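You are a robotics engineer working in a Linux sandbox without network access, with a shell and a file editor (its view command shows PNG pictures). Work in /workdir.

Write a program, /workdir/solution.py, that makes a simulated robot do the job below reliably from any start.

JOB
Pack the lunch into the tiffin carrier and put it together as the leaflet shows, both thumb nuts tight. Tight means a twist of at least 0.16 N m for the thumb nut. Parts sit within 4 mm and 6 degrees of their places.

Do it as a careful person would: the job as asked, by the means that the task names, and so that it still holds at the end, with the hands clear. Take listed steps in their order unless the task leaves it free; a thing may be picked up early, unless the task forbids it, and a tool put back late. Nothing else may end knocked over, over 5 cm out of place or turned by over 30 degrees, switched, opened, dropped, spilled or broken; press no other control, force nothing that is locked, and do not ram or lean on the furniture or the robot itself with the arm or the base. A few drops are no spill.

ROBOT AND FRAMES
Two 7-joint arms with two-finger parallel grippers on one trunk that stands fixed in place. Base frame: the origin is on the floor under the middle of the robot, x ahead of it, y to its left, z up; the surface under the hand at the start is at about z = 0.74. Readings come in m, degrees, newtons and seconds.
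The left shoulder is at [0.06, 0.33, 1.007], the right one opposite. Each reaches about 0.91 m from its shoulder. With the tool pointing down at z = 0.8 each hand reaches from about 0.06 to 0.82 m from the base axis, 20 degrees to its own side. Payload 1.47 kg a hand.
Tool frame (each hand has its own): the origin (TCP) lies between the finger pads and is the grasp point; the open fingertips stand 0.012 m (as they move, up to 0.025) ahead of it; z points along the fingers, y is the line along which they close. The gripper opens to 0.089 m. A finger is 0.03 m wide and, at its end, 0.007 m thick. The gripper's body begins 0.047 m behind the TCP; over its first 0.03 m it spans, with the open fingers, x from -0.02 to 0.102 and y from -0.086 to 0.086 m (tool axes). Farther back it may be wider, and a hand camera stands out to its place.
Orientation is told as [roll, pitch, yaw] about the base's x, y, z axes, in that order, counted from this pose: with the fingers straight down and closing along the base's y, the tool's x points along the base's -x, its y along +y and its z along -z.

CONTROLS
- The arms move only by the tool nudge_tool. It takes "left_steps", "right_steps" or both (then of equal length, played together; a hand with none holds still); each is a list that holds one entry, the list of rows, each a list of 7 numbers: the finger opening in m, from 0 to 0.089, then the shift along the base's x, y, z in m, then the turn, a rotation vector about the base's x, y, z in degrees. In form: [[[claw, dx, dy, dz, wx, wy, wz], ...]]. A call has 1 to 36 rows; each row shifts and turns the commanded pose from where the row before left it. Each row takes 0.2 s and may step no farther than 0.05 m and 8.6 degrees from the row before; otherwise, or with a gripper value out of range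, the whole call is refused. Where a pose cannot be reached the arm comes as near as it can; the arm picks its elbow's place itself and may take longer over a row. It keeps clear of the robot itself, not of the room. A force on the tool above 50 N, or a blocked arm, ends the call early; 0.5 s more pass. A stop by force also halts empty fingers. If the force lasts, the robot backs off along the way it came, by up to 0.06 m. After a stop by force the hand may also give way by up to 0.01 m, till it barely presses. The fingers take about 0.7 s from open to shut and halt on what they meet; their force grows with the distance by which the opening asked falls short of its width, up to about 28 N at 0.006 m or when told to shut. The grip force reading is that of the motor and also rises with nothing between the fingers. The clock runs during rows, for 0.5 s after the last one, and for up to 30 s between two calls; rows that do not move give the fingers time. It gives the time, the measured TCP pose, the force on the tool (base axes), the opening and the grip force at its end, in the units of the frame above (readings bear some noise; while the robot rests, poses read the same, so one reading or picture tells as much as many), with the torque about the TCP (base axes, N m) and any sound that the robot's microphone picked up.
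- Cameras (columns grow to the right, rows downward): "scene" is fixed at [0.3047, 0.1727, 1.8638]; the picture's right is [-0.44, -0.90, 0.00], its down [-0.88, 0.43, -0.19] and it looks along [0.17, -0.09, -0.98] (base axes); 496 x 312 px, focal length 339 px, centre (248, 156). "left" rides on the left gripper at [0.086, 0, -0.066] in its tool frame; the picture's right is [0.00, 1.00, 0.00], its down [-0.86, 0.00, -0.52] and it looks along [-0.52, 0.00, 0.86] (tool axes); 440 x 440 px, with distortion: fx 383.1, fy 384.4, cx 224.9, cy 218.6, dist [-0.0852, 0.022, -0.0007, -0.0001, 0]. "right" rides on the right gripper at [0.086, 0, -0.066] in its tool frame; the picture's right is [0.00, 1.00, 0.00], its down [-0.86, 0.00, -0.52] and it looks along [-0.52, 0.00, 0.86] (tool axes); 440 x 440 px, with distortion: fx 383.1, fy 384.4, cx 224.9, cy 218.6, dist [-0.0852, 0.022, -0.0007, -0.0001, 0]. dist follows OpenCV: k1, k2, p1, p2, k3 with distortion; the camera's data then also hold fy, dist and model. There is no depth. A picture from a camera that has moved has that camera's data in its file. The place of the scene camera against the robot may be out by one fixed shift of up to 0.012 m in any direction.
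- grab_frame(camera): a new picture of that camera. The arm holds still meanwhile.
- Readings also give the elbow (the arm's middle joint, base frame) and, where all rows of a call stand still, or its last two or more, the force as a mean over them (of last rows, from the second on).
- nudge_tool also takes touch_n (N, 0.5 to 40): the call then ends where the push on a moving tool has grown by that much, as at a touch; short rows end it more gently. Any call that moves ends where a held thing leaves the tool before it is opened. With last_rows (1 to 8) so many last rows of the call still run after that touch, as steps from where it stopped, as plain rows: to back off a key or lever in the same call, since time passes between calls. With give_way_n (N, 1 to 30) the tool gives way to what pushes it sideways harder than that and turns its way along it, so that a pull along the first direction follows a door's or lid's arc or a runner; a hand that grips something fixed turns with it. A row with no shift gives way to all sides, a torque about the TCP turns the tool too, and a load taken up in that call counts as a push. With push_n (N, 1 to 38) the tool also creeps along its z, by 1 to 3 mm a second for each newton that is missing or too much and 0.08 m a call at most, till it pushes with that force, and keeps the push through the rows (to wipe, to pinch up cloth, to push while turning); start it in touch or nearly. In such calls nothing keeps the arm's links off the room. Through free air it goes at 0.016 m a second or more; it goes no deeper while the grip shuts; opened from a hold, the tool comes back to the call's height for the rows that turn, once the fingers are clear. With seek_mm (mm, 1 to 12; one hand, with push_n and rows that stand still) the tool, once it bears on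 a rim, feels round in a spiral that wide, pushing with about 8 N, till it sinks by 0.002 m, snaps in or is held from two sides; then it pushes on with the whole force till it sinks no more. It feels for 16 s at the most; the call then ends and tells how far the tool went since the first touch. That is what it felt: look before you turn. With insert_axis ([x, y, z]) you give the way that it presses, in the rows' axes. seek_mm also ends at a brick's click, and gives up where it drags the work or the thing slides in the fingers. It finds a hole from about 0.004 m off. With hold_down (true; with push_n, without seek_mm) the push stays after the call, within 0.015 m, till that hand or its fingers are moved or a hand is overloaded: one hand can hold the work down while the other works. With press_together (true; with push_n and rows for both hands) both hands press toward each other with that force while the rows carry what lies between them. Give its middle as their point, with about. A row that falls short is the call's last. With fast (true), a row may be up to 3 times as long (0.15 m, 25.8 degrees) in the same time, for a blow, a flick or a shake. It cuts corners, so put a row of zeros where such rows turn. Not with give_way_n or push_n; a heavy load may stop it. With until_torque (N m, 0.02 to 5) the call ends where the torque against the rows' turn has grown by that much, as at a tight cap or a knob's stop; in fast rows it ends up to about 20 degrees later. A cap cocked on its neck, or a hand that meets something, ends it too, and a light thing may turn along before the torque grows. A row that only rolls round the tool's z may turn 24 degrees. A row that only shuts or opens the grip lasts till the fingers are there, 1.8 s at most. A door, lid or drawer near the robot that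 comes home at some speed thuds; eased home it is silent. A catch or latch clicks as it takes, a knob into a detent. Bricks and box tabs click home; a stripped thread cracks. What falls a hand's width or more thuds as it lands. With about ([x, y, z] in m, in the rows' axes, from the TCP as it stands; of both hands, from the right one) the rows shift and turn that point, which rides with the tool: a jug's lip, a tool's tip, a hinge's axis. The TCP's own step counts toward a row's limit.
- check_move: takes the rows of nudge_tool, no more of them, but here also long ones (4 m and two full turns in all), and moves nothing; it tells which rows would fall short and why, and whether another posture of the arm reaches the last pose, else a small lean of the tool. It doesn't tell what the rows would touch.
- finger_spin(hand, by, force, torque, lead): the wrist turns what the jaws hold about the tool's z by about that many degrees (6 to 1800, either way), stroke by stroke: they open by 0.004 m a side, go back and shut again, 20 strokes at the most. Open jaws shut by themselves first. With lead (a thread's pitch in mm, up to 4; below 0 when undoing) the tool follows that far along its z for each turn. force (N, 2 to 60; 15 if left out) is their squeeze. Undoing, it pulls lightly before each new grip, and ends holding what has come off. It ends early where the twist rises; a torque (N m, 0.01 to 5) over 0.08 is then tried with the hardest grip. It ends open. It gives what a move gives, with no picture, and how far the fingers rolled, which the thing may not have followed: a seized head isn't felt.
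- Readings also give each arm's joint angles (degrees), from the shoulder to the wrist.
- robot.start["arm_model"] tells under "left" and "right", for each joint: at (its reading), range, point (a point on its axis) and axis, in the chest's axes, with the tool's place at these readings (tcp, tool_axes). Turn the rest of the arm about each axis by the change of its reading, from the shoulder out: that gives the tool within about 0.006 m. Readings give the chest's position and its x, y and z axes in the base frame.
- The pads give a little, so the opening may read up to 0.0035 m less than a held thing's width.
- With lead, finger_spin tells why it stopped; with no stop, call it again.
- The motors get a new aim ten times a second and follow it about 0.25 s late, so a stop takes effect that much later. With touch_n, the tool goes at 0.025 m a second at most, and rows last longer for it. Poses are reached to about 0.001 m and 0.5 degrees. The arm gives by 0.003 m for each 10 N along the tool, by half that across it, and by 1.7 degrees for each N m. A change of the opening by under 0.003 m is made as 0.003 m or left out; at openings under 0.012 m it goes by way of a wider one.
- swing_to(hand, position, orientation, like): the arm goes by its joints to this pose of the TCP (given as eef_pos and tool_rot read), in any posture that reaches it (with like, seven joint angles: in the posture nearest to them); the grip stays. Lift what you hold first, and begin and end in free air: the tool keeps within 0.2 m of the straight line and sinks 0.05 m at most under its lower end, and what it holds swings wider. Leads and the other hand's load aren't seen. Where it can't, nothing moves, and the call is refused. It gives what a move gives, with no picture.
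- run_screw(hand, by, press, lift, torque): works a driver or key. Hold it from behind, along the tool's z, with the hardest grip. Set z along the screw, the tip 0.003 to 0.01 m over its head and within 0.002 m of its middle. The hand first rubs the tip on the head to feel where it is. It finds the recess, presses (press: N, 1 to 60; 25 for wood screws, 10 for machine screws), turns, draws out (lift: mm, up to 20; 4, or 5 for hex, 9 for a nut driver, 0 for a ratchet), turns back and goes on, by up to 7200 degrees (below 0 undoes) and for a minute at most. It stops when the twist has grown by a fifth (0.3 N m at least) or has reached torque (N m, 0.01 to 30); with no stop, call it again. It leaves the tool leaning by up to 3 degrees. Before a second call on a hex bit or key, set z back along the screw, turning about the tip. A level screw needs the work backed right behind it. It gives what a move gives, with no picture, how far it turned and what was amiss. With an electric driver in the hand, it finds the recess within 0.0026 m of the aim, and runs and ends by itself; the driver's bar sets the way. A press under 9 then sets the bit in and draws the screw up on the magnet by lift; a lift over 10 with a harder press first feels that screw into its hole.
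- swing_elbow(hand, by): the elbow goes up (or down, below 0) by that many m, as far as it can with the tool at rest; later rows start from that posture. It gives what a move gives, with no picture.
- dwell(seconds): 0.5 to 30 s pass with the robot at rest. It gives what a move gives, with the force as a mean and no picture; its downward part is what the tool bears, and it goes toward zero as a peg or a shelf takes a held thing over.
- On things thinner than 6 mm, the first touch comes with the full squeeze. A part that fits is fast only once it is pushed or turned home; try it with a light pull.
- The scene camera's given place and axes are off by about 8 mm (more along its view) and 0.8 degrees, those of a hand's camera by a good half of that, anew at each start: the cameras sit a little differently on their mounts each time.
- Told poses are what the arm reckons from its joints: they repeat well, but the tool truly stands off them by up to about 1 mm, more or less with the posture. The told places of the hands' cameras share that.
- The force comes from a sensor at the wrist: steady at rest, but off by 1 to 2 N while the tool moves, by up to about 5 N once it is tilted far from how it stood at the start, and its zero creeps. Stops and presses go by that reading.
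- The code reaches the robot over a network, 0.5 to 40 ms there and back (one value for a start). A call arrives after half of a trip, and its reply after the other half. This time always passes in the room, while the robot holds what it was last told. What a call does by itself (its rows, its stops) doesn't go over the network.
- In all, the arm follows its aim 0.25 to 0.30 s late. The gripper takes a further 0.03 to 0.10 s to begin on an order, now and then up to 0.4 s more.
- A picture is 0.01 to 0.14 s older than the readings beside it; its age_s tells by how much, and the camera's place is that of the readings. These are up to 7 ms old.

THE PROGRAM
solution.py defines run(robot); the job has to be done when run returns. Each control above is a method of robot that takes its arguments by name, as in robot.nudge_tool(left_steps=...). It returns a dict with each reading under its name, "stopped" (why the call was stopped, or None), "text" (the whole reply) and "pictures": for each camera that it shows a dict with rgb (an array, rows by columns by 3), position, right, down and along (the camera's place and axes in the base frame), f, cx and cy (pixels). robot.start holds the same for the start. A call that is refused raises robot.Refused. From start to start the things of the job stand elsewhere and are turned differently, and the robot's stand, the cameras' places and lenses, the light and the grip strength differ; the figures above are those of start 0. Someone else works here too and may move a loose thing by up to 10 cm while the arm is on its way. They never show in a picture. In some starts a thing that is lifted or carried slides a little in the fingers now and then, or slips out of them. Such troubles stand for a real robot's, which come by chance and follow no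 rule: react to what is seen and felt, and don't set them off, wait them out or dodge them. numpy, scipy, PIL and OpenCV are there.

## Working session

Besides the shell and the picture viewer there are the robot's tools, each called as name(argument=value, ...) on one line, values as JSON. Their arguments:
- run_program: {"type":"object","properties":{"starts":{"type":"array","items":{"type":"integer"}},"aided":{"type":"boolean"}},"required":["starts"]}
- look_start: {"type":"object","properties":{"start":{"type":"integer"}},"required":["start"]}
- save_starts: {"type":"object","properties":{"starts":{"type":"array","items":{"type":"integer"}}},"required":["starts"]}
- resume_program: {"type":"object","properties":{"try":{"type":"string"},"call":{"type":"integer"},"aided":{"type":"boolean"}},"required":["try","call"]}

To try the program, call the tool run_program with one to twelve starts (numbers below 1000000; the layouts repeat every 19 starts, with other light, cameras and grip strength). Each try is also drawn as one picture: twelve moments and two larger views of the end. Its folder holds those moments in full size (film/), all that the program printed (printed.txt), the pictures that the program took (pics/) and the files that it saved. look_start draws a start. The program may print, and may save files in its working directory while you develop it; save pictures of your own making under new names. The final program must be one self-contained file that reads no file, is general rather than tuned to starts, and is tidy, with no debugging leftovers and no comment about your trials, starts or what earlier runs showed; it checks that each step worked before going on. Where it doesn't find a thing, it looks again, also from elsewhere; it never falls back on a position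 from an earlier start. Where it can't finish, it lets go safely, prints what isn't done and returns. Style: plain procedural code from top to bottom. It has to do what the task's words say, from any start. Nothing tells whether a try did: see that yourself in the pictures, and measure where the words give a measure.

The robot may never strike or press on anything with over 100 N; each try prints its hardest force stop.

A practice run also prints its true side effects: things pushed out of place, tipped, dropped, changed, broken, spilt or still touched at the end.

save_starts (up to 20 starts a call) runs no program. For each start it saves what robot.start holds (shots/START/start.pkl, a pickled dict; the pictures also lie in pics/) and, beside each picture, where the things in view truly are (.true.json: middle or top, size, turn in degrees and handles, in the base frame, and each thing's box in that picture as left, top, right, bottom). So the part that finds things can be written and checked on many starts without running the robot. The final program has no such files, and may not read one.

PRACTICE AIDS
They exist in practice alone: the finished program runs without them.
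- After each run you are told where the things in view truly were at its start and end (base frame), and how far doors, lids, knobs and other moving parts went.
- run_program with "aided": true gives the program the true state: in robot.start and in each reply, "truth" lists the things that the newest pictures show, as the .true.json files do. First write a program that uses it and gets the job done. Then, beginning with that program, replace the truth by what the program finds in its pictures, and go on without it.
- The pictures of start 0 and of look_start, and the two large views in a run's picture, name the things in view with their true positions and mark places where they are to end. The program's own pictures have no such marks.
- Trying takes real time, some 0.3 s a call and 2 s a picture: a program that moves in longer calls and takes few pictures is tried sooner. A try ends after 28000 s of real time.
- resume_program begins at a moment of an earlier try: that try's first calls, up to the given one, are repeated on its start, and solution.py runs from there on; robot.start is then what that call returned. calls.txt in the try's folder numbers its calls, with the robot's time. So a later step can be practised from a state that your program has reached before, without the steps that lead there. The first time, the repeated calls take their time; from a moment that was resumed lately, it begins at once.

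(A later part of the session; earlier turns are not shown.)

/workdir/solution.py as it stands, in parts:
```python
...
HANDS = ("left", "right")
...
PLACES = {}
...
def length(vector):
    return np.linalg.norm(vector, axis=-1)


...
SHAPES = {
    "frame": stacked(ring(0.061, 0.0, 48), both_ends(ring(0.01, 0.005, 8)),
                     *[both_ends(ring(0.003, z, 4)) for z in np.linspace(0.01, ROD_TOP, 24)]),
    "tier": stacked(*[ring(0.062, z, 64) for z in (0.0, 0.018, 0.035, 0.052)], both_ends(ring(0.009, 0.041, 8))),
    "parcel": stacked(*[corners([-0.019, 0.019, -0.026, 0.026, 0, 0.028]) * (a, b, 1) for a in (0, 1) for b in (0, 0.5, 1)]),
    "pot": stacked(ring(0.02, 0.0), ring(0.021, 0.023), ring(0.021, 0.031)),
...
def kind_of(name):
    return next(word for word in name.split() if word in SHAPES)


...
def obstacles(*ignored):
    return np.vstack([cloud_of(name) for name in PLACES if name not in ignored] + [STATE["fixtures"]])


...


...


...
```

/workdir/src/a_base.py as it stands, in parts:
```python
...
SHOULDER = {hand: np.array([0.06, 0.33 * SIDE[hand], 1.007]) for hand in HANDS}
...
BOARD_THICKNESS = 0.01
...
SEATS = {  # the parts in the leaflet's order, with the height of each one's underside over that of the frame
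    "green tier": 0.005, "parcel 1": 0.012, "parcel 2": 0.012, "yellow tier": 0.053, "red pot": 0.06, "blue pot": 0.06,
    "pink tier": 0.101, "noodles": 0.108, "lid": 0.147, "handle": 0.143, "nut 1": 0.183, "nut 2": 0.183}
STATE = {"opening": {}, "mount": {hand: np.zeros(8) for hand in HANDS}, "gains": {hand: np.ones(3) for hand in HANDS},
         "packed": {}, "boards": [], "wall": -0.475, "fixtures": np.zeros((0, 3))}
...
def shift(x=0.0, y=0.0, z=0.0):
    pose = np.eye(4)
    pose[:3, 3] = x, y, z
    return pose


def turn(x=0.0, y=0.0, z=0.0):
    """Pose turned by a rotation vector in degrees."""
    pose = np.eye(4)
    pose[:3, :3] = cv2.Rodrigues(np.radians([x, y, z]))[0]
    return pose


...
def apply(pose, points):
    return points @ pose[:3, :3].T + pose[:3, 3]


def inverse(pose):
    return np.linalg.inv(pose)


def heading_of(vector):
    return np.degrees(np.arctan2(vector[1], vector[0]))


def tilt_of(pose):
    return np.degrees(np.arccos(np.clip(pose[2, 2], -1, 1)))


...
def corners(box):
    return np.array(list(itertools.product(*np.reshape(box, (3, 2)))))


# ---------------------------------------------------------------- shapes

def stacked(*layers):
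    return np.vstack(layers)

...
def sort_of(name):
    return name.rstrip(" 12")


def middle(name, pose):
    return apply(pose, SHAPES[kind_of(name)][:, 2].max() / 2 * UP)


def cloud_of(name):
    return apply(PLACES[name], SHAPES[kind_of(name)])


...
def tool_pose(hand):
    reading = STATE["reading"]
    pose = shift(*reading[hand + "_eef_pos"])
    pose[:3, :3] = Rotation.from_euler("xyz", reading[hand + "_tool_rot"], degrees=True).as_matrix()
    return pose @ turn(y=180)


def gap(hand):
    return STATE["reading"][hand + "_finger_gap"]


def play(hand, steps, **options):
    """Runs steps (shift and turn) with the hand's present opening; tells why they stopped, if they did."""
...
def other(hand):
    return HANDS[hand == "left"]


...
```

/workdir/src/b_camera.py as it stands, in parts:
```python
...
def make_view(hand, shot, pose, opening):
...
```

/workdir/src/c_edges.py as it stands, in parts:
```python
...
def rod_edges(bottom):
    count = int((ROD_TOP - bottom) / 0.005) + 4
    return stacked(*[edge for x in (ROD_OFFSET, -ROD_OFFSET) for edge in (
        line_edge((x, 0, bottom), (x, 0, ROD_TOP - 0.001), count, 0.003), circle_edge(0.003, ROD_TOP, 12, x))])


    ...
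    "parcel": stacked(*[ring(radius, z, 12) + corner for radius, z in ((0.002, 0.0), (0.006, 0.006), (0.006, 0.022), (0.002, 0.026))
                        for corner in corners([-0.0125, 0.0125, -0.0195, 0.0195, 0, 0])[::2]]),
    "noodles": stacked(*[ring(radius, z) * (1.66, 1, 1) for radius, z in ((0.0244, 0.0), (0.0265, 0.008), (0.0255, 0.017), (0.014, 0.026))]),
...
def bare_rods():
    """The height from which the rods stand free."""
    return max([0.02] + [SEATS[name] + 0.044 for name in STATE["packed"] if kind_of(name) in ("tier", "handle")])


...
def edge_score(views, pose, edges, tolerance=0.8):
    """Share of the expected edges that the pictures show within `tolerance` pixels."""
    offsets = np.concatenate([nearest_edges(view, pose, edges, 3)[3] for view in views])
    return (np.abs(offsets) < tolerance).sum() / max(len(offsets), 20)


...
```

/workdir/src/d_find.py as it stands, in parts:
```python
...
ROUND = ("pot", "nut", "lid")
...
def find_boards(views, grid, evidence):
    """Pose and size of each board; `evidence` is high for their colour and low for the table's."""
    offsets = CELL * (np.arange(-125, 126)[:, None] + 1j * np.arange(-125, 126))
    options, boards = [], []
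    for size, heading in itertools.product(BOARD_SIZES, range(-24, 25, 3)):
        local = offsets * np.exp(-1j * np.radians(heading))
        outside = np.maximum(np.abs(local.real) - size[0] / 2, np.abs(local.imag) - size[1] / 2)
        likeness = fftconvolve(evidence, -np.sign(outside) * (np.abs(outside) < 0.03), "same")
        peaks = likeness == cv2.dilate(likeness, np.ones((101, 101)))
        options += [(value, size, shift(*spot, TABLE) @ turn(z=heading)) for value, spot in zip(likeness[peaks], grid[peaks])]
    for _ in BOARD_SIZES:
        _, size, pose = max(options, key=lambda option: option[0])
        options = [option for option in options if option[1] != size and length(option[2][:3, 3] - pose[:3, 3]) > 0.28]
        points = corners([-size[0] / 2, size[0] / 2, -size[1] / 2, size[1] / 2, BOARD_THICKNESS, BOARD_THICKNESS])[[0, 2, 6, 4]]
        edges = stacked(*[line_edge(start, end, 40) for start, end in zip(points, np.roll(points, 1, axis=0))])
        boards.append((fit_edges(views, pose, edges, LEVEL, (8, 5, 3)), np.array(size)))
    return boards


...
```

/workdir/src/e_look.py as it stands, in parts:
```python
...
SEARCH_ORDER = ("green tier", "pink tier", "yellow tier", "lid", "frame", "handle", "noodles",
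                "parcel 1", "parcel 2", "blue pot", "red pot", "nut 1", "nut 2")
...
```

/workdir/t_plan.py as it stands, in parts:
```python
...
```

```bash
        PLACES.pop(name, None)
    for name in loose:
        if not locate(name, views, TABLE_AREA) and STATE["packed"]:
            centre = PLACES["frame"][:3, 3]
            locate(name, views, area_round(centre, 0.09), ground_height(centre[None])[0])


def explore():
    views = survey()
    for hand in HANDS:
        balance_colours(hand, [view for view in views if view["hand"] == hand])
    map_table(views)
    for hand in HANDS:
        if not STATE["mount"][hand].any():
            calibrate(hand, [view for view in views if view["hand"] == hand])
    views = [aimed(view) for view in views]
    map_table(views)
    find_loose_parts(views)
    missing = [name for name in SEARCH_ORDER if name not in PLACES]
    if missing:
        raise Setback("not found: " + ", ".join(missing))


def look_at(hand, name):
    """Finds a loose part from close by; returns the views."""
    centre = middle(name, PLACES[name])
    views = pictures_from(hand, view_poses(hand, centre, 3 if name == "frame" else 2))
    if not locate(name, views, area_round(centre, 0.14), ground_height(centre[None])[0]):
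        raise Setback(f"the {name} is not where it was")
    return views


def place_carrier(pose):
    PLACES["frame"] = pose
    PLACES.update({name: pose @ seat for name, seat in STATE["packed"].items()})


def find_carrier(views, area):
    """Searches an area for the carrier by its uppermost round part; tells whether it was found."""
    level = PLACES["frame"][2, 3]
    for x, y, _ in likely_spots(top_part(), views, ground_grid(*area), level + SEATS.get(top_part(), 0.005))[:2]:
        pose = best_heading("frame", views, np.array([x, y, level]))
        pose = pose if pose[:3, 0] @ PLACES["frame"][:3, 0] > 0 else pose @ turn(z=180)
        pose = fit_edges(views, pose, edges_of("frame"), LEVEL, (12, 8, 6, 4, 3, 2.5))
        if match("frame", views, pose) > 0.45:
            place_carrier(pose)
            return True
    return False


def measure_carrier(hand):
    """Measures where the rods stand, as this hand sees them; returns the views."""
    for _ in range(3):
        before = PLACES["frame"][:3, 3]
        views = pictures_from(hand, view_poses(hand, before + 0.15 * UP, 3, (0.23,), (-10, 0, 10)))
        if not find_carrier(views, area_round(before, 0.15)):
            break
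        if length(PLACES["frame"][:3, 3] - before) < 0.03:
            place_carrier(fit_edges(views, PLACES["frame"], rod_edges(max(0.11, bare_rods())), LEVEL / 3, (3, 2.5, 2)))
            return views
    raise Setback("the carrier is not where it was")
E
cat > src/f_handle.py <<'E'


# ---------------------------------------------------------------- taking and putting down

def wall_spot(angle, heading):
    return 0.0595 * np.cos(np.radians(angle)), 0.0595 * np.sin(np.radians(angle)), 0.045, heading


GRIPS = {  # spots held (x, y, z, heading; the part's axes), how far behind them the TCP stands, width, squeeze
    "frame": (((ROD_OFFSET, 0, 0.1845, 90), (ROD_OFFSET, 0, 0.1845, -90)), 0.0, 0.006, 0.006),
    "tier": ((wall_spot(63, -27), wall_spot(-63, 27)), 0.014, 0.006, 0.006),
    "parcel": (((0, 0, 0.016, 0),), 0.016, 0.052, 0.003), "noodles": (((0, 0, 0.015, 0),), 0.014, 0.053, 0.003),
    "pot": (((0, 0, 0.025, 0),), 0.0155, 0.042, 0.003), "lid": (((0, 0, 0.023, 0),), 0.015, 0.021, 0.021),
    "handle": (((0, 0, 0.0683, 0),), 0.014, 0.0155, 0.0155), "nut": (((0, 0, 0.009, 0),), 0.02, 0.024, 0.024)}
SLANTS = {  # leans and rolls of the tool with which a part can go straight into the carrier
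    "noodles": ((8, 0),), "handle": ((0, 0), (0, 12), (0, -12), (0, 24), (0, -24))}
TIPPING_LEAN = 45


def spare_room(name):
    return 0.012 if kind_of(name) == "nut" else 0.018


def grasps(name):
    """Ways to hold a part as it lies: its pose (turned where it is symmetric), the tool's, the width, the use and a cost."""
    kind, pose = kind_of(name), PLACES[name]
    spots, depth, width, _ = GRIPS[kind]

    def grasp(base, spot, lean, roll):
        return base @ tool(spot[:3], spot[3], lean) @ turn(x=roll) @ shift(np.clip(lean / 30, -1, 1) * 0.006 * (kind == "nut"), 0, -depth)
    if tilt_of(pose) > 45:
        first = heading_of(-pose[:3, 2]) if tilt_of(pose) < 135 else heading_of(pose[:3, 0])
        for heading, lean in itertools.product((0,) if tilt_of(pose) < 135 else range(0, 360, 30 if kind in ROUND else 180), (TIPPING_LEAN, 0, 15, -15)):
            hold = grasp(shift(*middle(name, pose)), (0, 0, 0, first + heading), lean, 0)
            yield pose, hold, np.ptp(cloud_of(name) @ hold[:3, 1]), "tip" if lean == TIPPING_LEAN else "turn", float(lean != TIPPING_LEAN)
        return
    for angle, spot in itertools.product(range(0, 360, 15 if kind in ROUND else 180), spots):
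        part = pose @ turn(z=angle)
        for lean, roll in SLANTS.get(kind, ((0, 0),)):
            yield part, grasp(part, spot, lean, roll), width, "fit", abs(roll) / 60
        for lean in (15, -15, 30):
            yield part, grasp(part, spot, lean, 0), width, "move", 0.3 + abs(lean) / 100
        for lean in (0, 15, -15, 30) * (kind == "parcel"):
            yield part, grasp(part, (*spot[:3], 90), lean, 0), 0.038, "move", 0.4 + abs(lean) / 100


def sinking(pose, opening):
    """How far the fingertips would reach under the height that they have to keep over the ground."""
    tips = np.vstack([apply(pose, corners(box)) for width in (opening, opening - 0.012) for box in finger_boxes(max(width, 0))[:2]])
    return (ground_height(tips, 0.003) + 0.0015 - tips[:, 2]).max()


def approach(hand, pose):
    """The way down to a pose: from travel height, by a place to look from, and along the fingers at last."""
    near = pose @ shift(z=-0.03)
    hover = above(hand, near, near[2, 3] + 0.055)
    return [above(hand, hover, TRAVEL_HEIGHT), hover, near, pose]


def effort(hand, pose, opening, cloud):
    """What it costs to go to a pose; infinite if the arm cannot or the gripper would touch something."""
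    if not (reachable(hand, pose) and reachable(hand, pose @ shift(z=-0.03))):
        return np.inf
    way = approach(hand, pose)
    room = min(clearance(start + share * (end - start), opening, cloud) for start, end in zip(way, way[1:]) for share in (0.33, 0.67, 1))
    joints, span = posture(hand, pose)
    if room < 0.004 or not reachable(hand, way[0]):
        return np.inf
    return 30 * max(0, 0.016 - room) + abs(joints[6]) / 900 + 3 * max(0, span - 0.58) + 2 * length((way[0] - pose)[:2, 3])


def holds(name, hands):
    """The feasible ways to take a part, cheapest first."""
    cloud, options = obstacles(name), []
    for part, pose, width, use, cost in grasps(name):
        lift = max(0.0, sinking(pose, width + spare_room(name)))
        pose = shift(z=lift) @ pose
        for hand in hands if lift < 0.0045 else ():
            options.append({"name": name, "hand": hand, "part": part, "grip": inverse(part) @ pose, "width": width, "use": use,
                            "cost": cost + 60 * lift + effort(hand, pose, width + spare_room(name), cloud)})
    return sorted([option for option in options if option["cost"] < np.inf], key=lambda option: option["cost"])


def holding(hand):
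    return gap(hand) > STATE["opening"][hand] + 0.0005 and STATE["reading"][hand + "_grip_force"] > 1.2


def check_hold(hold):
    if not holding(hold["hand"]) or abs(gap(hold["hand"]) - hold["width"] + 0.001) > 0.004:
        raise Setback(f"the {hold['name']} is not held as it should be")


def carry_height(hold):
    """Height of the TCP at which the held part passes over the rods, or the frame over all the rest."""
    under = -apply(hold["part"] @ np.eye(4), SHAPES[kind_of(hold["name"])])[:, 2].min() + (hold["part"] @ hold["grip"])[2, 3]
    return max(TRAVEL_HEIGHT, under + (0.84 if hold["name"] == "frame" else PLACES["frame"][2, 3] + ROD_TOP + 0.012))


def take(hold, views):
    """Takes a part after a last look from just above it; gives up, and tells so, if the part has moved."""
    name, hand = hold["name"], hold["hand"]
    opening = hold["width"] + spare_room(name)
    travel(hand, approach(hand, hold["part"] @ hold["grip"])[1])
    views = prepared(name, views + [take_picture(hand)], middle(name, hold["part"]))
    if tilt_of(hold["part"]) < 0.1:
        pose = fit_edges(views, hold["part"], edges_of(name), LEVEL / 3, (6, 4, 3, 2.5))
    else:
        pose = fit_edges(views, hold["part"], edges_of(name), FREE / 3, (6, 4, 3, 2.5))
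    if match(name, views[-1:], pose) < 0.3:
        return False
    hold["part"] = PLACES[name] = pose
    *_, near, grasp = approach(hand, pose @ hold["grip"])
    set_opening(hand, opening)
    if move(hand, near, step=0.005, touch_n=6) or move(hand, grasp, step=0.003, touch_n=4):
        raise Setback(f"the fingers met something at the {name}")
    settle(hand, grasp)
    hold["grip"] = inverse(pose) @ tool_pose(hand)
    set_opening(hand, hold["width"] + 0.003)
    set_opening(hand, max(0.0, hold["width"] - GRIPS[kind_of(name)][3]))
    STATE["hold"] = hold
    check_hold(hold)
    rise(hand, carry_height(hold))
    check_hold(hold)
    return True


def let_go(hold):
    """Opens the fingers a little and draws them off the part."""
    hand = hold["hand"]
    PLACES[hold["name"]] = tool_pose(hand) @ inverse(hold["grip"])
    set_opening(hand, hold["width"] + (0.006 if kind_of(hold["name"]) in ("parcel", "pot") else 0.011))
    play(hand, [np.zeros(6)] * 2)
    STATE["hold"] = None
    move(hand, tool_pose(hand) @ shift(z=-0.03), step=0.01)
    rise(hand)
    set_opening(hand, IDLE_OPENING)


def lower(hand, distance, force=2.5):
    """Goes down until a touch; returns the distance that was left."""
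    end = shift(z=-distance) @ tool_pose(hand)
    for left, step in ((0.008, 0.004), (0.0, 0.001)):
        drop = tool_pose(hand)[2, 3] - end[2, 3] - left
        count = int(np.ceil(drop / step))
        if count > 0 and play(hand, [np.r_[0, 0, -drop / count, 0, 0, 0]] * count + [np.zeros(6)], touch_n=force):
            break
    return tool_pose(hand)[2, 3] - end[2, 3]


def put_down(hold, goal):
    hand = hold["hand"]
    pose = goal @ hold["grip"]
    travel(hand, approach(hand, pose)[1], carry_height(hold))
    check_hold(hold)
    settle(hand, shift(z=0.02) @ pose)
    if lower(hand, 0.02 if kind_of(hold["name"]) in TINTS else 0.023) > 0.012:
        raise Setback(f"the {hold['name']} came down on something")
    let_go(hold)


def level_spots(radius):
    """Spots between and on the boards where a thing of some radius stands level."""
    outline = np.vstack([apply(pose, corners([-size[0] / 2, size[0] / 2, -size[1] / 2, size[1] / 2, 0, 0])) for pose, size in STATE["boards"]])
    hull = cv2.convexHull(outline[:, :2].astype(np.float32))
    grid = ground_grid(*TABLE_AREA)[::8, ::8].reshape(-1, 2)
    spots = np.array([(x, y, 0) for x, y in grid.tolist() if cv2.pointPolygonTest(hull, (x, y), True) > radius])
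    spots[:, 2] = ground_height(spots, radius)
    return spots[spots[:, 2] == ground_height(spots, -radius)]


def distance_to(spots, cloud):
    return length(spots[:, None, :2] - cloud[:, :2]).min(axis=1)


def free_rest(hold, keep_clear):
    """A pose in which to set a held part down with room round it: level, or tipped up if it has fallen over."""
    name, hand = hold["name"], hold["hand"]
    radius = length(SHAPES[kind_of(name)][:, :2]).max()
    cloud, spots = obstacles(name), level_spots(min(radius, 0.04) + 0.012)
    room = np.minimum(distance_to(spots, cloud[::3]) - radius, distance_to(spots, keep_clear) - radius - 0.115)
    cost = 8 * np.maximum(0, 0.06 - room) + np.abs(length((spots - SHOULDER[hand])[:, :2]) - 0.52)
    attitude = turn(z=-heading_of((hold["part"] @ hold["grip"])[:3, 0])) @ hold["part"] if hold["use"] in ("tip", "turn") else np.eye(4)
    attitude = turn(y=TIPPING_LEAN + 30) @ attitude if hold["use"] == "tip" else attitude
    for spot in spots[np.argsort(cost + 9 * (room < 0.012))][:min(40, (room >= 0.012).sum())]:
        options = []
        for angle in (0,) if hold["use"] == "turn" else range(0, 360, 30):
            goal = resting(name, spot, turn(z=heading_of(spot - SHOULDER[hand]) + angle) @ attitude)
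            goal = shift(z=max(0.0, sinking(goal @ hold["grip"], hold["width"] + 0.012))) @ goal
            options.append((effort(hand, goal @ hold["grip"], hold["width"] + 0.012, cloud), angle, goal))
        if min(options)[0] < np.inf:
            return min(options)[2]
    return None
E
cat > src/g_job.py <<'E'


# ---------------------------------------------------------------- putting parts in

HOPS = [(0, 0, 0)] + [hop for size in (1, 2) for hop in (
    *[(*point[:2], 0) for point in ring(0.0012 * size, 0, 6)], (0, 0.0006 * size, 0.45 * size), (0, -0.0006 * size, 0.45 * size),
    (0, 0.0006 * size, -0.45 * size), (0, -0.0006 * size, -0.45 * size))]
HOLE_HEIGHT = {"tier": 0.036, "handle": 0.0, "nut": 0.0}
SIDEWAYS = {"parcel": 0.0285, "pot": 0.028, "nut": ROD_OFFSET}
TIGHT = 0.21


def seats(name):
    """The free places for a part, in the frame's axes."""
    kind = kind_of(name)
    taken = [seat[:3, 3] for other, seat in STATE["packed"].items() if kind_of(other) == kind and kind in SIDEWAYS]
    places = [turn(z=angle) @ shift(SIDEWAYS.get(kind, 0.0), 0, SEATS[name]) for angle in (0, 180)]
    places = [place for place in places if all(length(place[:3, 3] - spot) > 0.03 for spot in taken)]
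    return [place @ turn(z=angle) for place in places for angle in (range(0, 360, 30) if kind in ("lid", "nut") else (0,))]


def best_seat(hold):
    """The place that the hand serves most easily with this grip, or None."""
    options = []
    for seat in seats(hold["name"]):
        pose = PLACES["frame"] @ seat @ hold["grip"]
        if reachable(hold["hand"], pose) and reachable(hold["hand"], shift(z=max(0.0, carry_height(hold) - pose[2, 3])) @ pose):
            options.append((abs(posture(hold["hand"], pose)[0][6]) + 300 * length((pose[:3, 3] - PLACES[hold["name"]][:3, 3])[:2]), seat))
    return min(options, key=lambda option: option[0])[1] if options else None


def plan(name, hands, keep_clear=None):
    """A way to take a part and where to bring it: to its seat if one grip serves for that, else to a free spot."""
    options = holds(name, hands)
    for hold in options if keep_clear is None else ():
        seat = best_seat(hold) if hold["use"] == "fit" else None
        if seat is not None:
            return hold, seat, None
    for hold in options[:12]:
        rest = free_rest(hold, np.vstack([PLACES["frame"][:3, 3], *([] if keep_clear is None else [keep_clear])]))
        if rest is not None:
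            return hold, None, rest
    raise Setback(f"there is no way to take the {name}")


def measure_hold(hold):
    """Sees how the part sits in the fingers, and that the carrier is still there."""
    name, hand = hold["name"], hold["hand"]
    check_hold(hold)
    view = take_picture(hand)
    start = view["tool"] @ inverse(hold["grip"])
    views = prepared(name, [view], start[:3, 3] + 0.03 * view["tool"][:3, 0] * (kind_of(name) in ("tier", "lid", "handle")) + 0.02 * UP) or [view]
    firm = fit_edges(views, start, edges_of(name), np.array([0.002, 0.001, 0, 0, 0, 1.5]), (14, 8, 6, 4, 3))
    slid = fit_edges(views, start, edges_of(name), FREE, (30, 14, 8, 6, 4, 3))
    pose = max((firm, 0.12), (slid, 0.0), key=lambda fit: match(name, views, fit[0]) + fit[1])[0]
    if match(name, views, pose) > 0.3:
        hold["grip"] = inverse(pose) @ view["tool"]
    return view


def thread_on(hold, goal):
    """Brings the holes of a part onto the rods, trying round about if it stands on their tips."""
    hand = hold["hand"]
    entry = shift(z=ROD_TOP - SEATS[hold["name"]] - HOLE_HEIGHT[kind_of(hold["name"])] + 0.005)
    travel(hand, shift(z=0.01) @ entry @ goal @ hold["grip"], carry_height(hold))
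    for x, y, angle in HOPS:
        measure_hold(hold)
        settle(hand, entry @ goal @ shift(x, y) @ turn(z=angle) @ hold["grip"])
        if lower(hand, 0.0095) < 0.002:
            return
        move(hand, shift(z=0.007) @ tool_pose(hand))
    raise Setback(f"the {hold['name']} does not go onto the rods")


def height_left(hold, goal):
    return tool_pose(hold["hand"])[2, 3] - (goal @ hold["grip"])[2, 3]


def slide_home(hold, goal):
    """Lowers a part onto its seat; where it catches on the way, the hand gives way to the side."""
    hand = hold["hand"]
    for x, y, _ in HOPS[:7]:
        move(hand, shift(x / 2, y / 2) @ tool_pose(hand))
        lower(hand, height_left(hold, goal) + 0.003, 5)
        if height_left(hold, goal) < 0.002:
            return
        move(hand, shift(-x / 2, -y / 2, 0.002) @ tool_pose(hand))
    raise Setback(f"the {hold['name']} does not go down onto its seat")


def lay_in(hold, goal):
    """Lays food or the lid in from above; a parcel goes in a little rolled, so that the camera's strut passes the rod."""
    name, hand = hold["name"], hold["hand"]
    if kind_of(name) == "parcel":
        goal = goal @ shift(z=0.0165) @ turn(x=7) @ shift(z=-0.014)
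    travel(hand, shift(z=0.06) @ goal @ hold["grip"], carry_height(hold))
    measure_hold(hold)
    settle(hand, shift(z=0.05 if name != "lid" else 0.012) @ goal @ hold["grip"])
    if name == "lid":
        slide_home(hold, goal)
    elif lower(hand, height_left(hold, goal) + 0.002 * (kind_of(name) == "pot")) > 0.006:
        raise Setback(f"the {name} does not go into its tier")


def spin_tight(hand):
    for _ in range(6):
        stopped = command("finger_spin", hand=hand, by=1800, lead=1.0, torque=TIGHT, force=15)
        STATE["opening"][hand] = gap(hand)
        if stopped:
            break
    if "torque asked for" not in str(stopped):
        raise Setback(f"the nut did not come tight: {stopped}")


def screw_on(hold, goal):
    hand = hold["hand"]
    lower(hand, height_left(hold, goal) - 0.003, 2.5)
    set_opening(hand, 0.03)
    STATE["hold"] = None
    nut = tool_pose(hand) @ inverse(hold["grip"])
    settle(hand, tool((*nut[:2, 3], nut[2, 3] + 0.029), heading_of(tool_pose(hand)[:3, 0])))
    spin_tight(hand)
    move(hand, shift(z=0.03) @ tool_pose(hand), step=0.01)
    rise(hand)
    set_opening(hand, IDLE_OPENING)


def confirm(name, seat, hand):
    """Checks in new pictures that a part sits at its place, and notes it as packed."""
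    STATE["packed"][name] = seat
    try:
        views = measure_carrier(hand)
        goal = PLACES["frame"] @ seat
        views = prepared(name, views, middle(name, goal))
        pose = fit_edges(views, goal, edges_of(name), LEVEL if kind_of(name) in TINTS else FREE, (8, 6, 4, 3, 2.5))
        miss = inverse(goal) @ pose
        turned = 0 if kind_of(name) in ROUND else abs(heading_of(miss[:3, 0]))
        if match(name, views, pose) < 0.35 or length(miss[:3, 3]) > 0.004 or max(turned, tilt_of(miss)) > 6:
            raise Setback(f"the {name} does not sit at its place")
    except Setback:
        del STATE["packed"][name]
        raise


def install(name):
    """Brings a part to its place in the carrier, by way of a free spot if it needs another grip."""
    for _ in range(6):
        hand = plan(name, HANDS)[0]["hand"]
        measure_carrier(hand)
        views = look_at(hand, name)
        hold, seat, rest = plan(name, HANDS)
        if hold["hand"] != hand or not take(hold, views):
            continue
        if seat is None:
            put_down(hold, rest)
            continue
        goal = PLACES["frame"] @ seat
        if kind_of(name) in HOLE_HEIGHT:
            thread_on(hold, goal)
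        if kind_of(name) == "nut":
            screw_on(hold, goal)
        else:
            (slide_home if kind_of(name) in HOLE_HEIGHT else lay_in)(hold, goal)
            let_go(hold)
        return confirm(name, seat, hand)
    raise Setback(f"the {name} could not be taken in a useful way")


# ---------------------------------------------------------------- making room

def workable(pose):
    """True if both hands can serve a carrier that stands at this pose."""
    return all(reachable(hand, tool(apply(pose, np.array([side * ROD_OFFSET, 0, 0.26])), heading_of(side * pose[:3, 0])))
               and reachable(hand, tool(pose[:3, 3] + 0.29 * UP, heading_of(pose[:3, 0]) + 90 * side + 90))
               for hand in HANDS for side in (1, -1))


def in_the_way(spot):
    return [name for name in SEATS if distance_to(spot[None], cloud_of(name))[0] < 0.11]


def work_place():
    """Where the carrier is best put together: within the reach of both hands, with as little as may be to move for it."""
    options = []
    poses = [PLACES["frame"]] + [shift(*spot) @ turn(z=heading_of(spot - SHOULDER["left"]) / 2 + heading_of(spot - SHOULDER["right"]) / 2 + 90)
                                 for spot in level_spots(0.07)]
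    for pose in poses:
        reach = max(length((pose[:3, 3] - SHOULDER[hand])[:2]) for hand in HANDS)
        if reach < 0.68:
            moves = sum(1 if kind_of(name) in ("parcel", "pot", "nut", "noodles") else 2.5 for name in in_the_way(pose[:3, 3]))
            options.append((moves + (pose is not PLACES["frame"]) + 20 * max(0, reach - 0.57) + 9 * (not workable(pose)), pose))
    return min(options, key=lambda option: option[0])[1]


def set_aside(name, spot):
    for _ in range(4):
        if name not in in_the_way(spot):
            return
        hand = plan(name, HANDS, spot)[0]["hand"]
        views = look_at(hand, name)
        hold, _, rest = plan(name, HANDS, spot)
        if hold["hand"] == hand and take(hold, views):
            put_down(hold, rest)
    raise Setback(f"the {name} is still in the way")


def frame_move(goal):
    """A grip on a rod with which the frame can be brought to a pose, and that pose (or the same turned about)."""
    cloud = obstacles("frame")
    options = [(hold["cost"] + effort(hold["hand"], end @ hold["grip"], 0.024, cloud), hold, end)
               for hold in holds("frame", HANDS) for end in (goal, goal @ turn(z=180))]
    cost, hold, end = min(options, key=lambda option: option[0], default=(np.inf, None, None))
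    if cost == np.inf:
        raise Setback("there is no way to move the frame")
    return hold, end


def stand_frame():
    """Stands the frame where both hands can work on it, with room round it."""
    goal = work_place()
    moving = goal is not PLACES["frame"]
    for name in in_the_way(goal[:3, 3]):
        set_aside(name, goal[:3, 3])
    if moving:
        views = look_at(frame_move(goal)[0]["hand"], "frame")
        hold, end = frame_move(goal)
        if not take(hold, views):
            raise Setback("the frame has moved")
        put_down(hold, end)


# ---------------------------------------------------------------- the job

def free_hands():
    """Sets down what is held, and lifts both hands clear."""
    hold = STATE.get("hold")
    if hold and holding(hold["hand"]):
        rise(hold["hand"], carry_height(hold))
        rest = free_rest(hold, PLACES["frame"][None, :3, 3]) if hold["name"] != "frame" else None
        put_down(hold, hold["part"] if rest is None else rest)
    STATE["hold"] = None
    for hand in HANDS:
        set_opening(hand, min(IDLE_OPENING, max(gap(hand) + 0.006, 0.015)))
        rise(hand)
        set_opening(hand, IDLE_OPENING)


def take_stock(round_number):
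    """Looks over the whole table again, from a little elsewhere each time."""
    views = survey(0.015 * (round_number % 3 - 1))
    map_table(views)
    if STATE["packed"]:
        find_carrier(views, TABLE_AREA)
    find_loose_parts(views)


def persist(step, *arguments):
    """Does a step; after a setback it frees the hands, looks round and tries again."""
    for attempt in range(5):
        try:
            if attempt:
                free_hands()
            if attempt and step is not explore:
                take_stock(attempt)
            return step(*arguments)
        except Setback as setback:
            print(f"Setback: {setback}.")
    raise Setback(f"gave up after {attempt + 1} attempts")


def run(robot):
    STATE.update(robot=robot, reading=robot.start, hold=None)
    for hand in HANDS:
        set_opening(hand, IDLE_OPENING)
    try:
        persist(explore)
        persist(stand_frame)
        for name in SEATS:
            persist(install, name)
        print("The carrier is packed and both nuts are tight.")
    except Setback as setback:
        print(f"Not done ({setback}):", ", ".join(name for name in SEATS if name not in STATE["packed"]))
    free_hands()
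    for hand in HANDS:
        park(hand)
E
cat > mk.sh <<'E'
#!/bin/bash
cd /workdir; cat src/a_base.py src/b_camera.py src/c_edges.py src/d_find.py src/e_look.py src/f_handle.py src/g_job.py "$@" > solution.py; python -m py_compile solution.py && wc -l solution.py
E
chmod +x mk.sh; ./mk.sh
cat > t_plan.py <<'E'
from dev import *
import lay
G=build('a_base.py','b_camera.py','c_edges.py','d_find.py','e_look.py','f_handle.py','g_job.py'); globals().update(G)
def world(s):
    PLACES.clear(); STATE['packed']={}; STATE['boards']=[]; T=lay.things(s); STATE['reading']={h+'_joint angles':[0]*7 for h in HANDS}
    if s in(9,11): T+=[t for t in load_run(G,[r for r in RUNS if r.endswith('start%d'%s)][0],['none'])[1] if t['name']=='tier board']
    for t in T:
        if 'size' not in t: continue
        n=NAMES.get(t['name'],t['name']); c=t['centre']; P=shift(c[0],c[1],c[2]-t['size'][2]/2)@turn(z=t['yaw'])
        if 'board' in n: STATE['boards'].append((P,np.array(t['size'][:2])))
        if n=='lunch board': STATE['wall']=c[1]-0.37
        if n in('parcel','nut'): n+=' 2' if n+' 1' in PLACES else ' 1'
        if n in SEATS or n=='frame':
            if t['tilt']>45: P=shift(*c)@turn(z=180 if 'pot' in n else 180)@turn(y=t['tilt'])@shift(z=-t['size'][2]/2)
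            PLACES[n]=P
    for n in PLACES:
        if tilt_of(PLACES[n])<45:
            if PLACES[n][2,3]-TABLE>0.0015 and abs(PLACES[n][2,3]-0.75)>0.0015 and n!='frame': PLACES[n]=sloped(n,PLACES[n])
    far=max(cloud_of(n)[:,0].max() for n in PLACES if -0.15<PLACES[n][1,3]<0.35)+0.04; fy=PLACES['frame'][1,3]
    STATE['fixtures']=stacked([(far+0.19*k,y,TABLE+0.27*k) for y in np.arange(fy-.25,fy+.2,.02) for k in np.linspace(0,1,17)],[(x,STATE['wall'],z) for x in np.arange(0.1,0.9,0.02) for z in np.arange(TABLE,1.4,0.02)])
if __name__=='__main__':
  for s in range(int(sys.argv[1]),19,2):
    world(s); t0=time.time(); out=''
    try:
        miss=[n for n in SEATS if n not in PLACES]
        if miss: print(s,'missing',miss); continue
        goal=work_place(); out+='%s %.0f%s dL%.2f dR%.2f%s:'%(goal[:3,3].round(2),heading_of(goal[:3,0]),' stay' if goal is PLACES['frame'] else '',*[length((goal[:3,3]-SHOULDER[h])[:2]) for h in HANDS],'' if workable(goal) else ' UNWORKABLE')
        for n in in_the_way(goal[:3,3]):
            hold,_,rest=plan(n,HANDS,goal[:3,3]); view_poses(hold['hand'],middle(n,PLACES[n]),2); PLACES[n]=rest; out+=' <%s %s>'%(n,hold['hand'][0])
        if goal is not PLACES['frame']: hold,end=frame_move(goal); PLACES['frame']=end; out+=' F'+hold['hand'][0]+hold['use'][0]
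        for n in SEATS:
            out+=' '+n[0]+n[-1]+':'
            for k in range(4):
                hold,seat,rest=plan(n,HANDS); view_poses(hold['hand'],middle(n,PLACES[n]),2); view_poses(hold['hand'],PLACES['frame'][:3,3]+0.15*UP,3,(0.23,),(-10,0,10))
                out+=hold['hand'][0].upper()+('' if seat is not None else '('+hold['use']+')')
                if seat is not None: break
                PLACES[n]=rest if hold['use']!='tip' else shift(*middle(n,rest)[:2],ground_height(rest[None,:3,3])[0])
            else: raise Setback('loop')
            STATE['packed'][n]=seat; place_carrier(PLACES['frame'])
    except Setback as e: out+=' !! '+str(e)
    print(s,'%.0fs'%(time.time()-t0),out)
E
export OMP_NUM_THREADS=1; python t_plan.py 0 > o0 2>&1 & python t_plan.py 1 > o1 2>&1; wait; cat o0 o1
```

```text
1413 solution.py
0 2s [0.56 0.03 0.74] 93 dL0.58 dR0.62: Flf gr:L p1:L p2:L yr:L rt:R bt:R pr:L ns:L ld:R he:R n1:R(move)R n2:R
2 2s [0.5  0.07 0.74] 96 dL0.51 dR0.59: Flf gr:L p1:L p2:R yr:L rt:R bt:R pr:L ns:L ld:R he:R n1:R(move)R n2:R(move)R
4 2s [0.54 0.07 0.74] 95 dL0.55 dR0.63 UNWORKABLE: <parcel 2 l> <nut 2 r> Flf gr:L p1:R(move)R p2:L yr:L rt:L(tip)L bt:R pr:L ns:R ld:R he:R n1:L(move)L n2:R
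6 2s [0.54 0.02 0.74] 91 dL0.58 dR0.60: <parcel 2 l> Flf gr:L p1:R p2:L yr:L rt:R bt:R pr:L ns:R ld:R he:R n1:R n2:R(turn)R(tip)R
8 2s [0.46 0.11 0.74] 100 dL0.46 dR0.60: <noodles l> Flf gr:L p1:R p2:L yr:L rt:L bt:L pr:L ns:L ld:R he:R n1:R n2:L
10 3s [0.46 0.08 0.74] 97 dL0.47 dR0.58: <parcel 2 l> <nut 2 r> Flf gr:L p1:L p2:L yr:L rt:L bt:L pr:L ns:R ld:R he:R n1:L n2:R
12 1s [ 0.51 -0.05  0.75] 86 dL0.59 dR0.53: <parcel 1 l> <red pot l> !! there is no way to take the noodles
14 2s [0.56 0.01 0.74] -91 stay dL0.60 dR0.61: gr:L p1:R p2:L yr:L rt:L bt:R pr:L ns:L ld:R he:R n1:R n2:L
16 2s [0.53 0.   0.74] 90 dL0.57 dR0.57: <parcel 2 l> Flf gr:L p1:R p2:L yr:L rt:R bt:L pr:L ns:R ld:R he:R n1:R n2:R
18 1s [ 0.54 -0.05  0.75] 86 dL0.61 dR0.56: <noodles l> !! there is no way to take the lid
1 2s [ 0.54 -0.01  0.74] 89 dL0.59 dR0.58: Frf gr:L p1:L p2:R(move)R yr:L rt:L bt:R pr:L ns:R ld:R he:R n1:R n2:R(move)R
3 2s [0.42 0.12 0.74] -79 stay dL0.41 dR0.57: gr:L p1:R p2:R yr:L rt:L bt:L(move)L pr:L ns:L ld:R he:R n1:L n2:L
5 2s [0.5  0.02 0.74] 92 dL0.54 dR0.56: Frf gr:L p1:R p2:R yr:L rt:R bt:R pr:L ns:R ld:R he:R n1:R(move)R n2:R(move)R
7 3s [0.35 0.08 0.74] 97 dL0.38 dR0.50: <parcel 1 l> Flf gr:L p1:L p2:R yr:L rt:L bt:R pr:L ns:R ld:R he:R n1:L n2:L(move)L
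9 2s [0.51 0.03 0.74] 93 dL0.54 dR0.58: Frf gr:L p1:R p2:R yr:L rt:L bt:L pr:L ns:R ld:R he:R n1:R n2:R
11 2s [0.58 0.   0.74] 90 dL0.61 dR0.61: Flf gr:L p1:R p2:R yr:R rt:R bt:R pr:L ns:R ld:R he:R n1:R(move)R n2:R
13 2s [0.56 0.02 0.74] 91 dL0.59 dR0.61: Flf gr:L p1:L p2:R(move)R yr:L rt:R bt:R pr:L ns:R ld:R he:R n1:R n2:L(move)L
15 2s [0.48 0.07 0.74] 96 dL0.50 dR0.58: <nut 2 r> Flf gr:L p1:L p2:R yr:R rt:L bt:L pr:L ns:L ld:R he:R n1:L n2:R
17 3s [ 0.51 -0.06  0.75] 85 dL0.60 dR0.53: <red pot r> <blue pot r> <noodles l> <nut 1 r> Flf gr:L p1:R p2:R yr:L rt:R bt:L pr:L ns:L ld:R he:R n1:R n2:L
```

```bash
cd /workdir
cat > t_p2.py <<'E'
from t_plan import *
for s,n in((12,'noodles'),(18,'lid')):
    world(s); goal=work_place(); print(s,in_the_way(goal[:3,3]),PLACES[n][:3,3],PLACES['frame'][:3,3])
    H=holds(n,HANDS); print([(h['hand'],h['use'],round(h['cost'],2)) for h in H[:14]])
    radius = length(SHAPES[kind_of(n)][:, :2]).max(); cloud, spots = obstacles(n), level_spots(min(radius, 0.04) + 0.012)
    room = np.minimum(distance_to(spots, cloud[::3]) - radius, distance_to(spots, np.vstack([PLACES['frame'][:3,3],goal[:3,3]])) - radius - 0.115)
    print(len(spots),spots[room>0.012].round(2).tolist()[:10],room.max())
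E
python t_p2.py
```

```text
12 ['parcel 1', 'red pot', 'noodles'] [ 0.57  -0.015  0.75 ] [0.625  0.17   0.7395]
[('left', 'fit', np.float64(0.07)), ('right', 'fit', np.float64(0.12)), ('right', 'fit', np.float64(0.15)), ('left', 'fit', np.float64(0.19)), ('left', 'move', np.float64(0.65)), ('right', 'move', np.float64(0.66)), ('right', 'move', np.float64(0.72)), ('left', 'move', np.float64(0.74)), ('right', 'move', np.float64(0.74)), ('left', 'move', np.float64(0.82)), ('right', 'move', np.float64(1.05))]
477 [[0.46, 0.4, 0.75], [0.48, 0.39, 0.75], [0.48, 0.4, 0.75], [0.5, 0.39, 0.75], [0.5, 0.4, 0.75], [0.51, 0.35, 0.75], [0.51, 0.37, 0.75], [0.51, 0.39, 0.75], [0.51, 0.4, 0.75], [0.53, 0.35, 0.75]] 0.04842380838819103
18 ['noodles', 'lid'] [ 0.623  -0.181   0.7495] [0.633  0.171  0.7395]
[('right', 'fit', np.float64(0.01)), ('right', 'fit', np.float64(0.01)), ('right', 'fit', np.float64(0.02)), ('right', 'fit', np.float64(0.03)), ('right', 'fit', np.float64(0.04)), ('right', 'fit', np.float64(0.04)), ('right', 'fit', np.float64(0.06)), ('right', 'fit', np.float64(0.06)), ('right', 'fit', np.float64(0.07)), ('right', 'fit', np.float64(0.08)), ('right', 'fit', np.float64(0.09)), ('right', 'fit', np.float64(0.09)), ('right', 'fit', np.float64(0.11)), ('right', 'fit', np.float64(0.11))]
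498 [[0.67, 0.39, 0.75], [0.67, 0.4, 0.75], [0.69, 0.39, 0.75], [0.69, 0.4, 0.75], [0.7, 0.39, 0.75], [0.7, 0.4, 0.75]] 0.034348702482411946
```

```bash
cd /workdir && python - <<'E'
s=open('src/f_handle.py').read()
s=s.replace('''    """Spots between and on the boards where a thing of some radius stands level."""
    outline = np.vstack([apply(pose, corners([-size[0] / 2, size[0] / 2, -size[1] / 2, size[1] / 2, 0, 0])) for pose, size in STATE["boards"]])
    hull = cv2.convexHull(outline[:, :2].astype(np.float32))
''','''    """Spots on the boards, between them and on to the wall where a thing of some radius stands level."""
    outline = np.vstack([apply(pose, rectangle(size)) for pose, size in STATE["boards"]])[:, :2]
    at_wall = [(x, STATE["wall"]) for x, _ in outline[np.argsort(outline[:, 1])[:2]]]
    hull = cv2.convexHull(np.vstack([outline, at_wall]).astype(np.float32))
''')
s=s.replace('''    room = np.minimum(distance_to(spots, cloud[::3]) - radius, distance_to(spots, keep_clear) - radius - 0.115)
    cost = 8 * np.maximum(0, 0.06 - room) + np.abs(length((spots - SHOULDER[hand])[:, :2]) - 0.52)
''','''    room = np.minimum(distance_to(spots, cloud) - radius, distance_to(spots, keep_clear) - max(0.13, radius + 0.09))
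    reach = {side: length((spots - SHOULDER[side])[:, :2]) for side in HANDS}
    cost = 8 * np.maximum(0, 0.06 - room) + np.abs(reach[hand] - 0.52) + np.maximum(0, reach[other(hand)] - 0.66) / 2
''')
s=s.replace("[:min(40, (room >= 0.012).sum())]","[:min(80, (room >= 0.012).sum())]")
s=s.replace('''-apply(hold["part"] @ np.eye(4), SHAPES[kind_of(hold["name"])])[:, 2].min() + (hold["part"] @ hold["grip"])[2, 3]''','''(hold["part"] @ hold["grip"])[2, 3] - apply(hold["part"], SHAPES[kind_of(hold["name"])])[:, 2].min()''')
open('src/f_handle.py','w').write(s)
s=open('src/a_base.py').read()
s=s.replace('''

# ---------------------------------------------------------------- shapes
''','''

def rectangle(size, z=0.0):
    return np.array([(x * size[0] / 2, y * size[1] / 2, z) for x, y in ((1, 1), (1, -1), (-1, -1), (-1, 1))])


# ---------------------------------------------------------------- shapes
''')
open('src/a_base.py','w').write(s)
s=open('src/d_find.py').read()
s=s.replace("corners([-size[0] / 2, size[0] / 2, -size[1] / 2, size[1] / 2, BOARD_THICKNESS, BOARD_THICKNESS])[[0, 2, 6, 4]]","rectangle(size, BOARD_THICKNESS)")
open('src/d_find.py','w').write(s)
s=open('src/c_edges.py').read()
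s=s.replace("for corner in corners([-0.0125, 0.0125, -0.0195, 0.0195, 0, 0])[::2]])","for corner in rectangle((0.025, 0.039))])")
open('src/c_edges.py','w').write(s)
s=open('src/g_job.py').read()
s=s.replace('''    return [name for name in SEATS if distance_to(spot[None], cloud_of(name))[0] < 0.11]''','''    return [name for name in SEATS if distance_to(spot[None], cloud_of(name))[0] < 0.09 or length((middle(name, PLACES[name]) - spot)[:2]) < 0.125]''')
s=s.replace('''    poses = [PLACES["frame"]] + [shift(*spot) @ turn(z=heading_of(spot - SHOULDER["left"]) / 2 + heading_of(spot - SHOULDER["right"]) / 2 + 90)
                                 for spot in level_spots(0.07)]
''','''    poses = [PLACES["frame"]] + [shift(*spot) @ turn(z=90 + 0.5 * heading_of(spot - SHOULDER["right" if spot[1] > 0 else "left"]) * min(2, 25 * abs(spot[1])))
                                 for spot in level_spots(0.07)]
''')
s=s.replace('''    poses = [PLACES["frame"]] + [shift(*spot) @ turn(z=90 + 0.5 * heading_of(spot - SHOULDER["right" if spot[1] > 0 else "left"]) * min(2, 25 * abs(spot[1])))
                                 for spot in level_spots(0.07)]
''','''    poses = [PLACES["frame"]] + [shift(*spot) @ turn(z=90 + np.clip(350 * spot[1], -35, 35)) for spot in level_spots(0.07)]
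''')
open('src/g_job.py','w').write(s)
E
cat > src/z_debug.py <<'E'


# ======== debug wrapper (development only)
import pickle, time, traceback
NAMES={'tiffin frame':'frame','green tier':'green tier','yellow tier':'yellow tier','pink tier':'pink tier','sticky rice parcel':'parcel','dressing pot':'red pot','peanut pot':'blue pot','noodle salad helping':'noodles','tiffin lid':'lid','carrying handle':'handle','thumb nut':'nut'}
LOG=[]; TAG=['']; NCALL=[0]
def say(*a): print('%4d %4.0fs'%(NCALL[0],STATE['reading']['time_s']),*a,flush=True)
def versus(name,pose):
    ts=[t for l in LOG[-3:][::-1] for t in l['truth'] or [] if NAMES.get(t['name'])==sort_of(name)]
    if not ts: return 'at %s y%.0f t%.0f'%(middle(name,pose).round(3),heading_of(pose[:3,0]),tilt_of(pose))
    c=middle(name,pose); t=min(ts,key=lambda t:round(length(c-t['centre']),2))
    return 'at %s err %s y%.1f t%.0f/%d'%(c.round(3),((c-t['centre'])*1000).round(1),0 if kind_of(name) in ROUND else (heading_of(pose[:3,0])-t['yaw']+90)%180-90,tilt_of(pose),t['tilt'])
_command=command
def command(name,**a):
    NCALL[0]+=1; s=_command(name,**a)
    if s and not ('touch_n' in a and 'changed by as' in s): say('  stop',name,s[:150])
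    if name=='finger_spin': h=a['hand']; say('  spin',STATE['reading'].get('fingers rolled'),STATE['reading'][h+'_eef_pos'],STATE['reading'][h+'_moment'],STATE['reading'][h+'_ft_force'])
    return s
def take_picture(hand):
    play(hand,[np.zeros(6)]); NCALL[0]+=1
    r=STATE['robot'].grab_frame(camera=hand); pic=dict(r['pictures'][hand]); view=make_view(hand,pic,tool_pose(hand),gap(hand))
    cv2.imwrite('d%03d.png'%len(LOG),pic.pop('rgb')[...,::-1])
    LOG.append(dict(tag=TAG[0],hand=hand,pic=pic,tool=tool_pose(hand),gap=gap(hand),truth=r.get('truth'),call=NCALL[0],state=pickle.dumps(({k:v for k,v in STATE.items() if k not in('robot','reading','fixtures')},PLACES))))
    return view
def wrap(fname,after=None,tag=None):
    f=globals()[fname]
    def g(*a,**k):
        old=TAG[0]
        if tag: TAG[0]=tag(*a)
        try: r=f(*a,**k)
        finally: TAG[0]=old
        if after: after(r,*a)
        return r
    globals()[fname]=g
def keep(label):
    pickle.dump(({k:v for k,v in STATE.items() if k not in('robot','reading')},PLACES),open('state_%04d.pkl'%NCALL[0],'wb')); pickle.dump(LOG,open('log.pkl','wb')); say('==',label)
def stock(r,*a):
    for n,p in PLACES.items():
        if n in STATE['packed']: continue
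        ts=[t for l in LOG[-40:] for t in l['truth'] or [] if NAMES.get(t['name'])==sort_of(n)]
        if ts:
            t=min(ts,key=lambda t:length(middle(n,p)-t['centre'])); e=middle(n,p)-t['centre']
            if length(e)>0.003 or abs(tilt_of(p)-t['tilt'])>5: say('  survey',n,(e*1000).round(),round(tilt_of(p)),t['tilt'])
    say('  wall %.3f'%STATE['wall'],'missing',[n for n in SEARCH_ORDER if n not in PLACES])
wrap('survey',tag=lambda *a:'survey'); wrap('calibrate',tag=lambda *a:'cal')
wrap('fit_mount',lambda r,h,*a:say('mount',h,(STATE['mount'][h]*np.r_[[1000]*3,[1]*5]).round(2),'%.2f'%r))
wrap('find_loose_parts',stock)
wrap('look_at',lambda r,h,n:say('look',h,n,versus(n,PLACES[n])),lambda h,n:'look '+n)
wrap('measure_carrier',lambda r,h:say('carrier',h,len(LOG),PLACES['frame'][:3,3].round(4),'%.2f'%heading_of(PLACES['frame'][:3,0]),'m%.2f'%edge_score(r,PLACES['frame'],rod_edges(max(.11,bare_rods())),1.),versus('frame',PLACES['frame']).split('err')[-1]),lambda h:'carrier')
wrap('take',lambda r,hold,v:say('take',hold['hand'],hold['name'],hold['use'],r,'c%.2f'%hold['cost'],versus(hold['name'],hold['part']),'gap',gap(hold['hand']),STATE['reading'][hold['hand']+'_grip_force']),lambda hold,v:'hover '+hold['name'])
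_measure_hold=measure_hold
def measure_hold(hold):
    TAG[0]='held '+hold['name']; g=hold['grip']; r=_measure_hold(hold); d=inverse(g)@hold['grip']; p=LOG[-1]['tool']@inverse(hold['grip']); dp=inverse(LOG[-1]['tool']@inverse(g))@p
    say('held',len(LOG)-1,'moved',(dp[:3,3]*1000).round(1),Rotation.from_matrix(dp[:3,:3]).as_rotvec(degrees=True).round(1),'m%.2f'%STATE.get('dbg',0),versus(hold['name'],p).split('err')[-1]); return r
_match=match
def match(*a): STATE['dbg']=_match(*a); return STATE['dbg']
wrap('lower',lambda r,h,d,*a:say('  lower %.1f left %.1f'%(d*1000,r*1000),'z',STATE['reading'][h+'_eef_pos'][2],STATE['reading'][h+'_ft_force'],STATE['reading'][h+'_moment']))
wrap('put_down',lambda r,hold,g:say('put',hold['name'],g[:3,3].round(3)))
wrap('confirm',lambda r,n,s,h:say('confirmed',n,'m%.2f'%STATE['dbg'],versus(n,PLACES[n])))
_persist=persist
def persist(step,*a):
    if RESUME and (step.__name__!='install' or a[0] in STATE['packed']) and step.__name__ not in RESUME[1:]: return
    keep(step.__name__+str(a)); return _persist(step,*a)
RESUME=None
_run=run
def run(robot):
    t0=time.time()
    if RESUME:
        s,p=pickle.loads(RESUME[0]); STATE.update(s); PLACES.update(p)
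    try: _run(robot)
    except Exception: traceback.print_exc(); print(traceback.format_exc()); raise
    finally: keep('end %.0f s real, %.0f s cpu'%(time.time()-t0,time.process_time()))
E
export OMP_NUM_THREADS=1; python t_plan.py 0 > o0 2>&1 & python t_plan.py 1 > o1 2>&1; wait; cat o0 o1 | sed -E 's/ [a-z][a-z12]:[LR]( |$)/ /g; s/ [a-z][a-z12]:[LR]( |$)/ /g; s/ +/ /g'; ./mk.sh src/z_debug.py
```

```text
0 4s [0.56 0. 0.74] 91 dL0.60 dR0.60: Flf yr:L ns:R(move)R n1:R(move)R n2:R(move)R
2 3s [0.48 0.07 0.74] 113 dL0.50 dR0.58: Frf yr:L ns:L n1:R(move)R n2:R(move)R
4 3s [0.54 0.07 0.74] 113 dL0.55 dR0.63: <parcel 2 l> <nut 2 r> Flf p1:R(move)R rt:L(tip)L ld:R n1:L(move)L 
6 3s [0.58 0.02 0.74] 96 dL0.60 dR0.62: Flf yr:L ns:R(move)R n2:R(turn)R(tip)R
8 2s [0.46 0.13 0.74] 125 dL0.45 dR0.61: Frf yr:L ns: !! there is no way to take the noodles
10 3s [0.56 0.08 0.74] 119 dL0.56 dR0.65: Frf yr:L ns:L n2:L
12 4s [ 0.51 -0.05 0.75] 74 dL0.59 dR0.53: <red pot l> <noodles l> Flf yr:L ns:L n2:L(move)L
14 2s [0.56 0.01 0.74] -91 stay dL0.60 dR0.61: yr:L ns:L n2:L
16 2s [ 0.53 -0.03 0.74] 80 dL0.59 dR0.56: Flf yr:L ns:R(move)R n2:R
18 4s [ 0.54 -0.05 0.75] 74 dL0.61 dR0.56: <noodles l> Flf yr:L ns:L n2:L(move)L
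1 3s [0.51 0.02 0.74] 96 dL0.55 dR0.57: Frf p2:R(move)R pr:L n1:R n2:R(move)R
3 3s [0.42 0.12 0.74] -79 stay dL0.41 dR0.57: yr:L bt:L(move)L he:R 
5 3s [0.5 0.02 0.74] 96 dL0.54 dR0.56: Frf yr:L ns:R n1:R(move)R n2:R(move)R
7 3s [0.34 0.15 0.74] 125 dL0.33 dR0.55: Frf p1:L(move)L bt:R he:R n2:L(move)L
9 2s [0.5 0.03 0.74] 102 dL0.53 dR0.57: Frf yr:L ns:R n2:R
11 3s [0.54 0. 0.74] 91 dL0.58 dR0.59: Flf yr:R ns:R n1:R(move)R 
13 3s [0.56 0. 0.74] 91 dL0.60 dR0.60: Flf p2:R(move)R pr:L n1:R n2:L(move)L
15 3s [0.45 0.07 0.74] 113 dL0.47 dR0.55: <nut 2 r> Frf yr:R ns:L n2:R
17 3s [0.51 0.1 0.74] 124 dL0.51 dR0.62: <parcel 1 r> <nut 2 l> Flf yr:L ns:R(move)R n2:R
1490 solution.py
```

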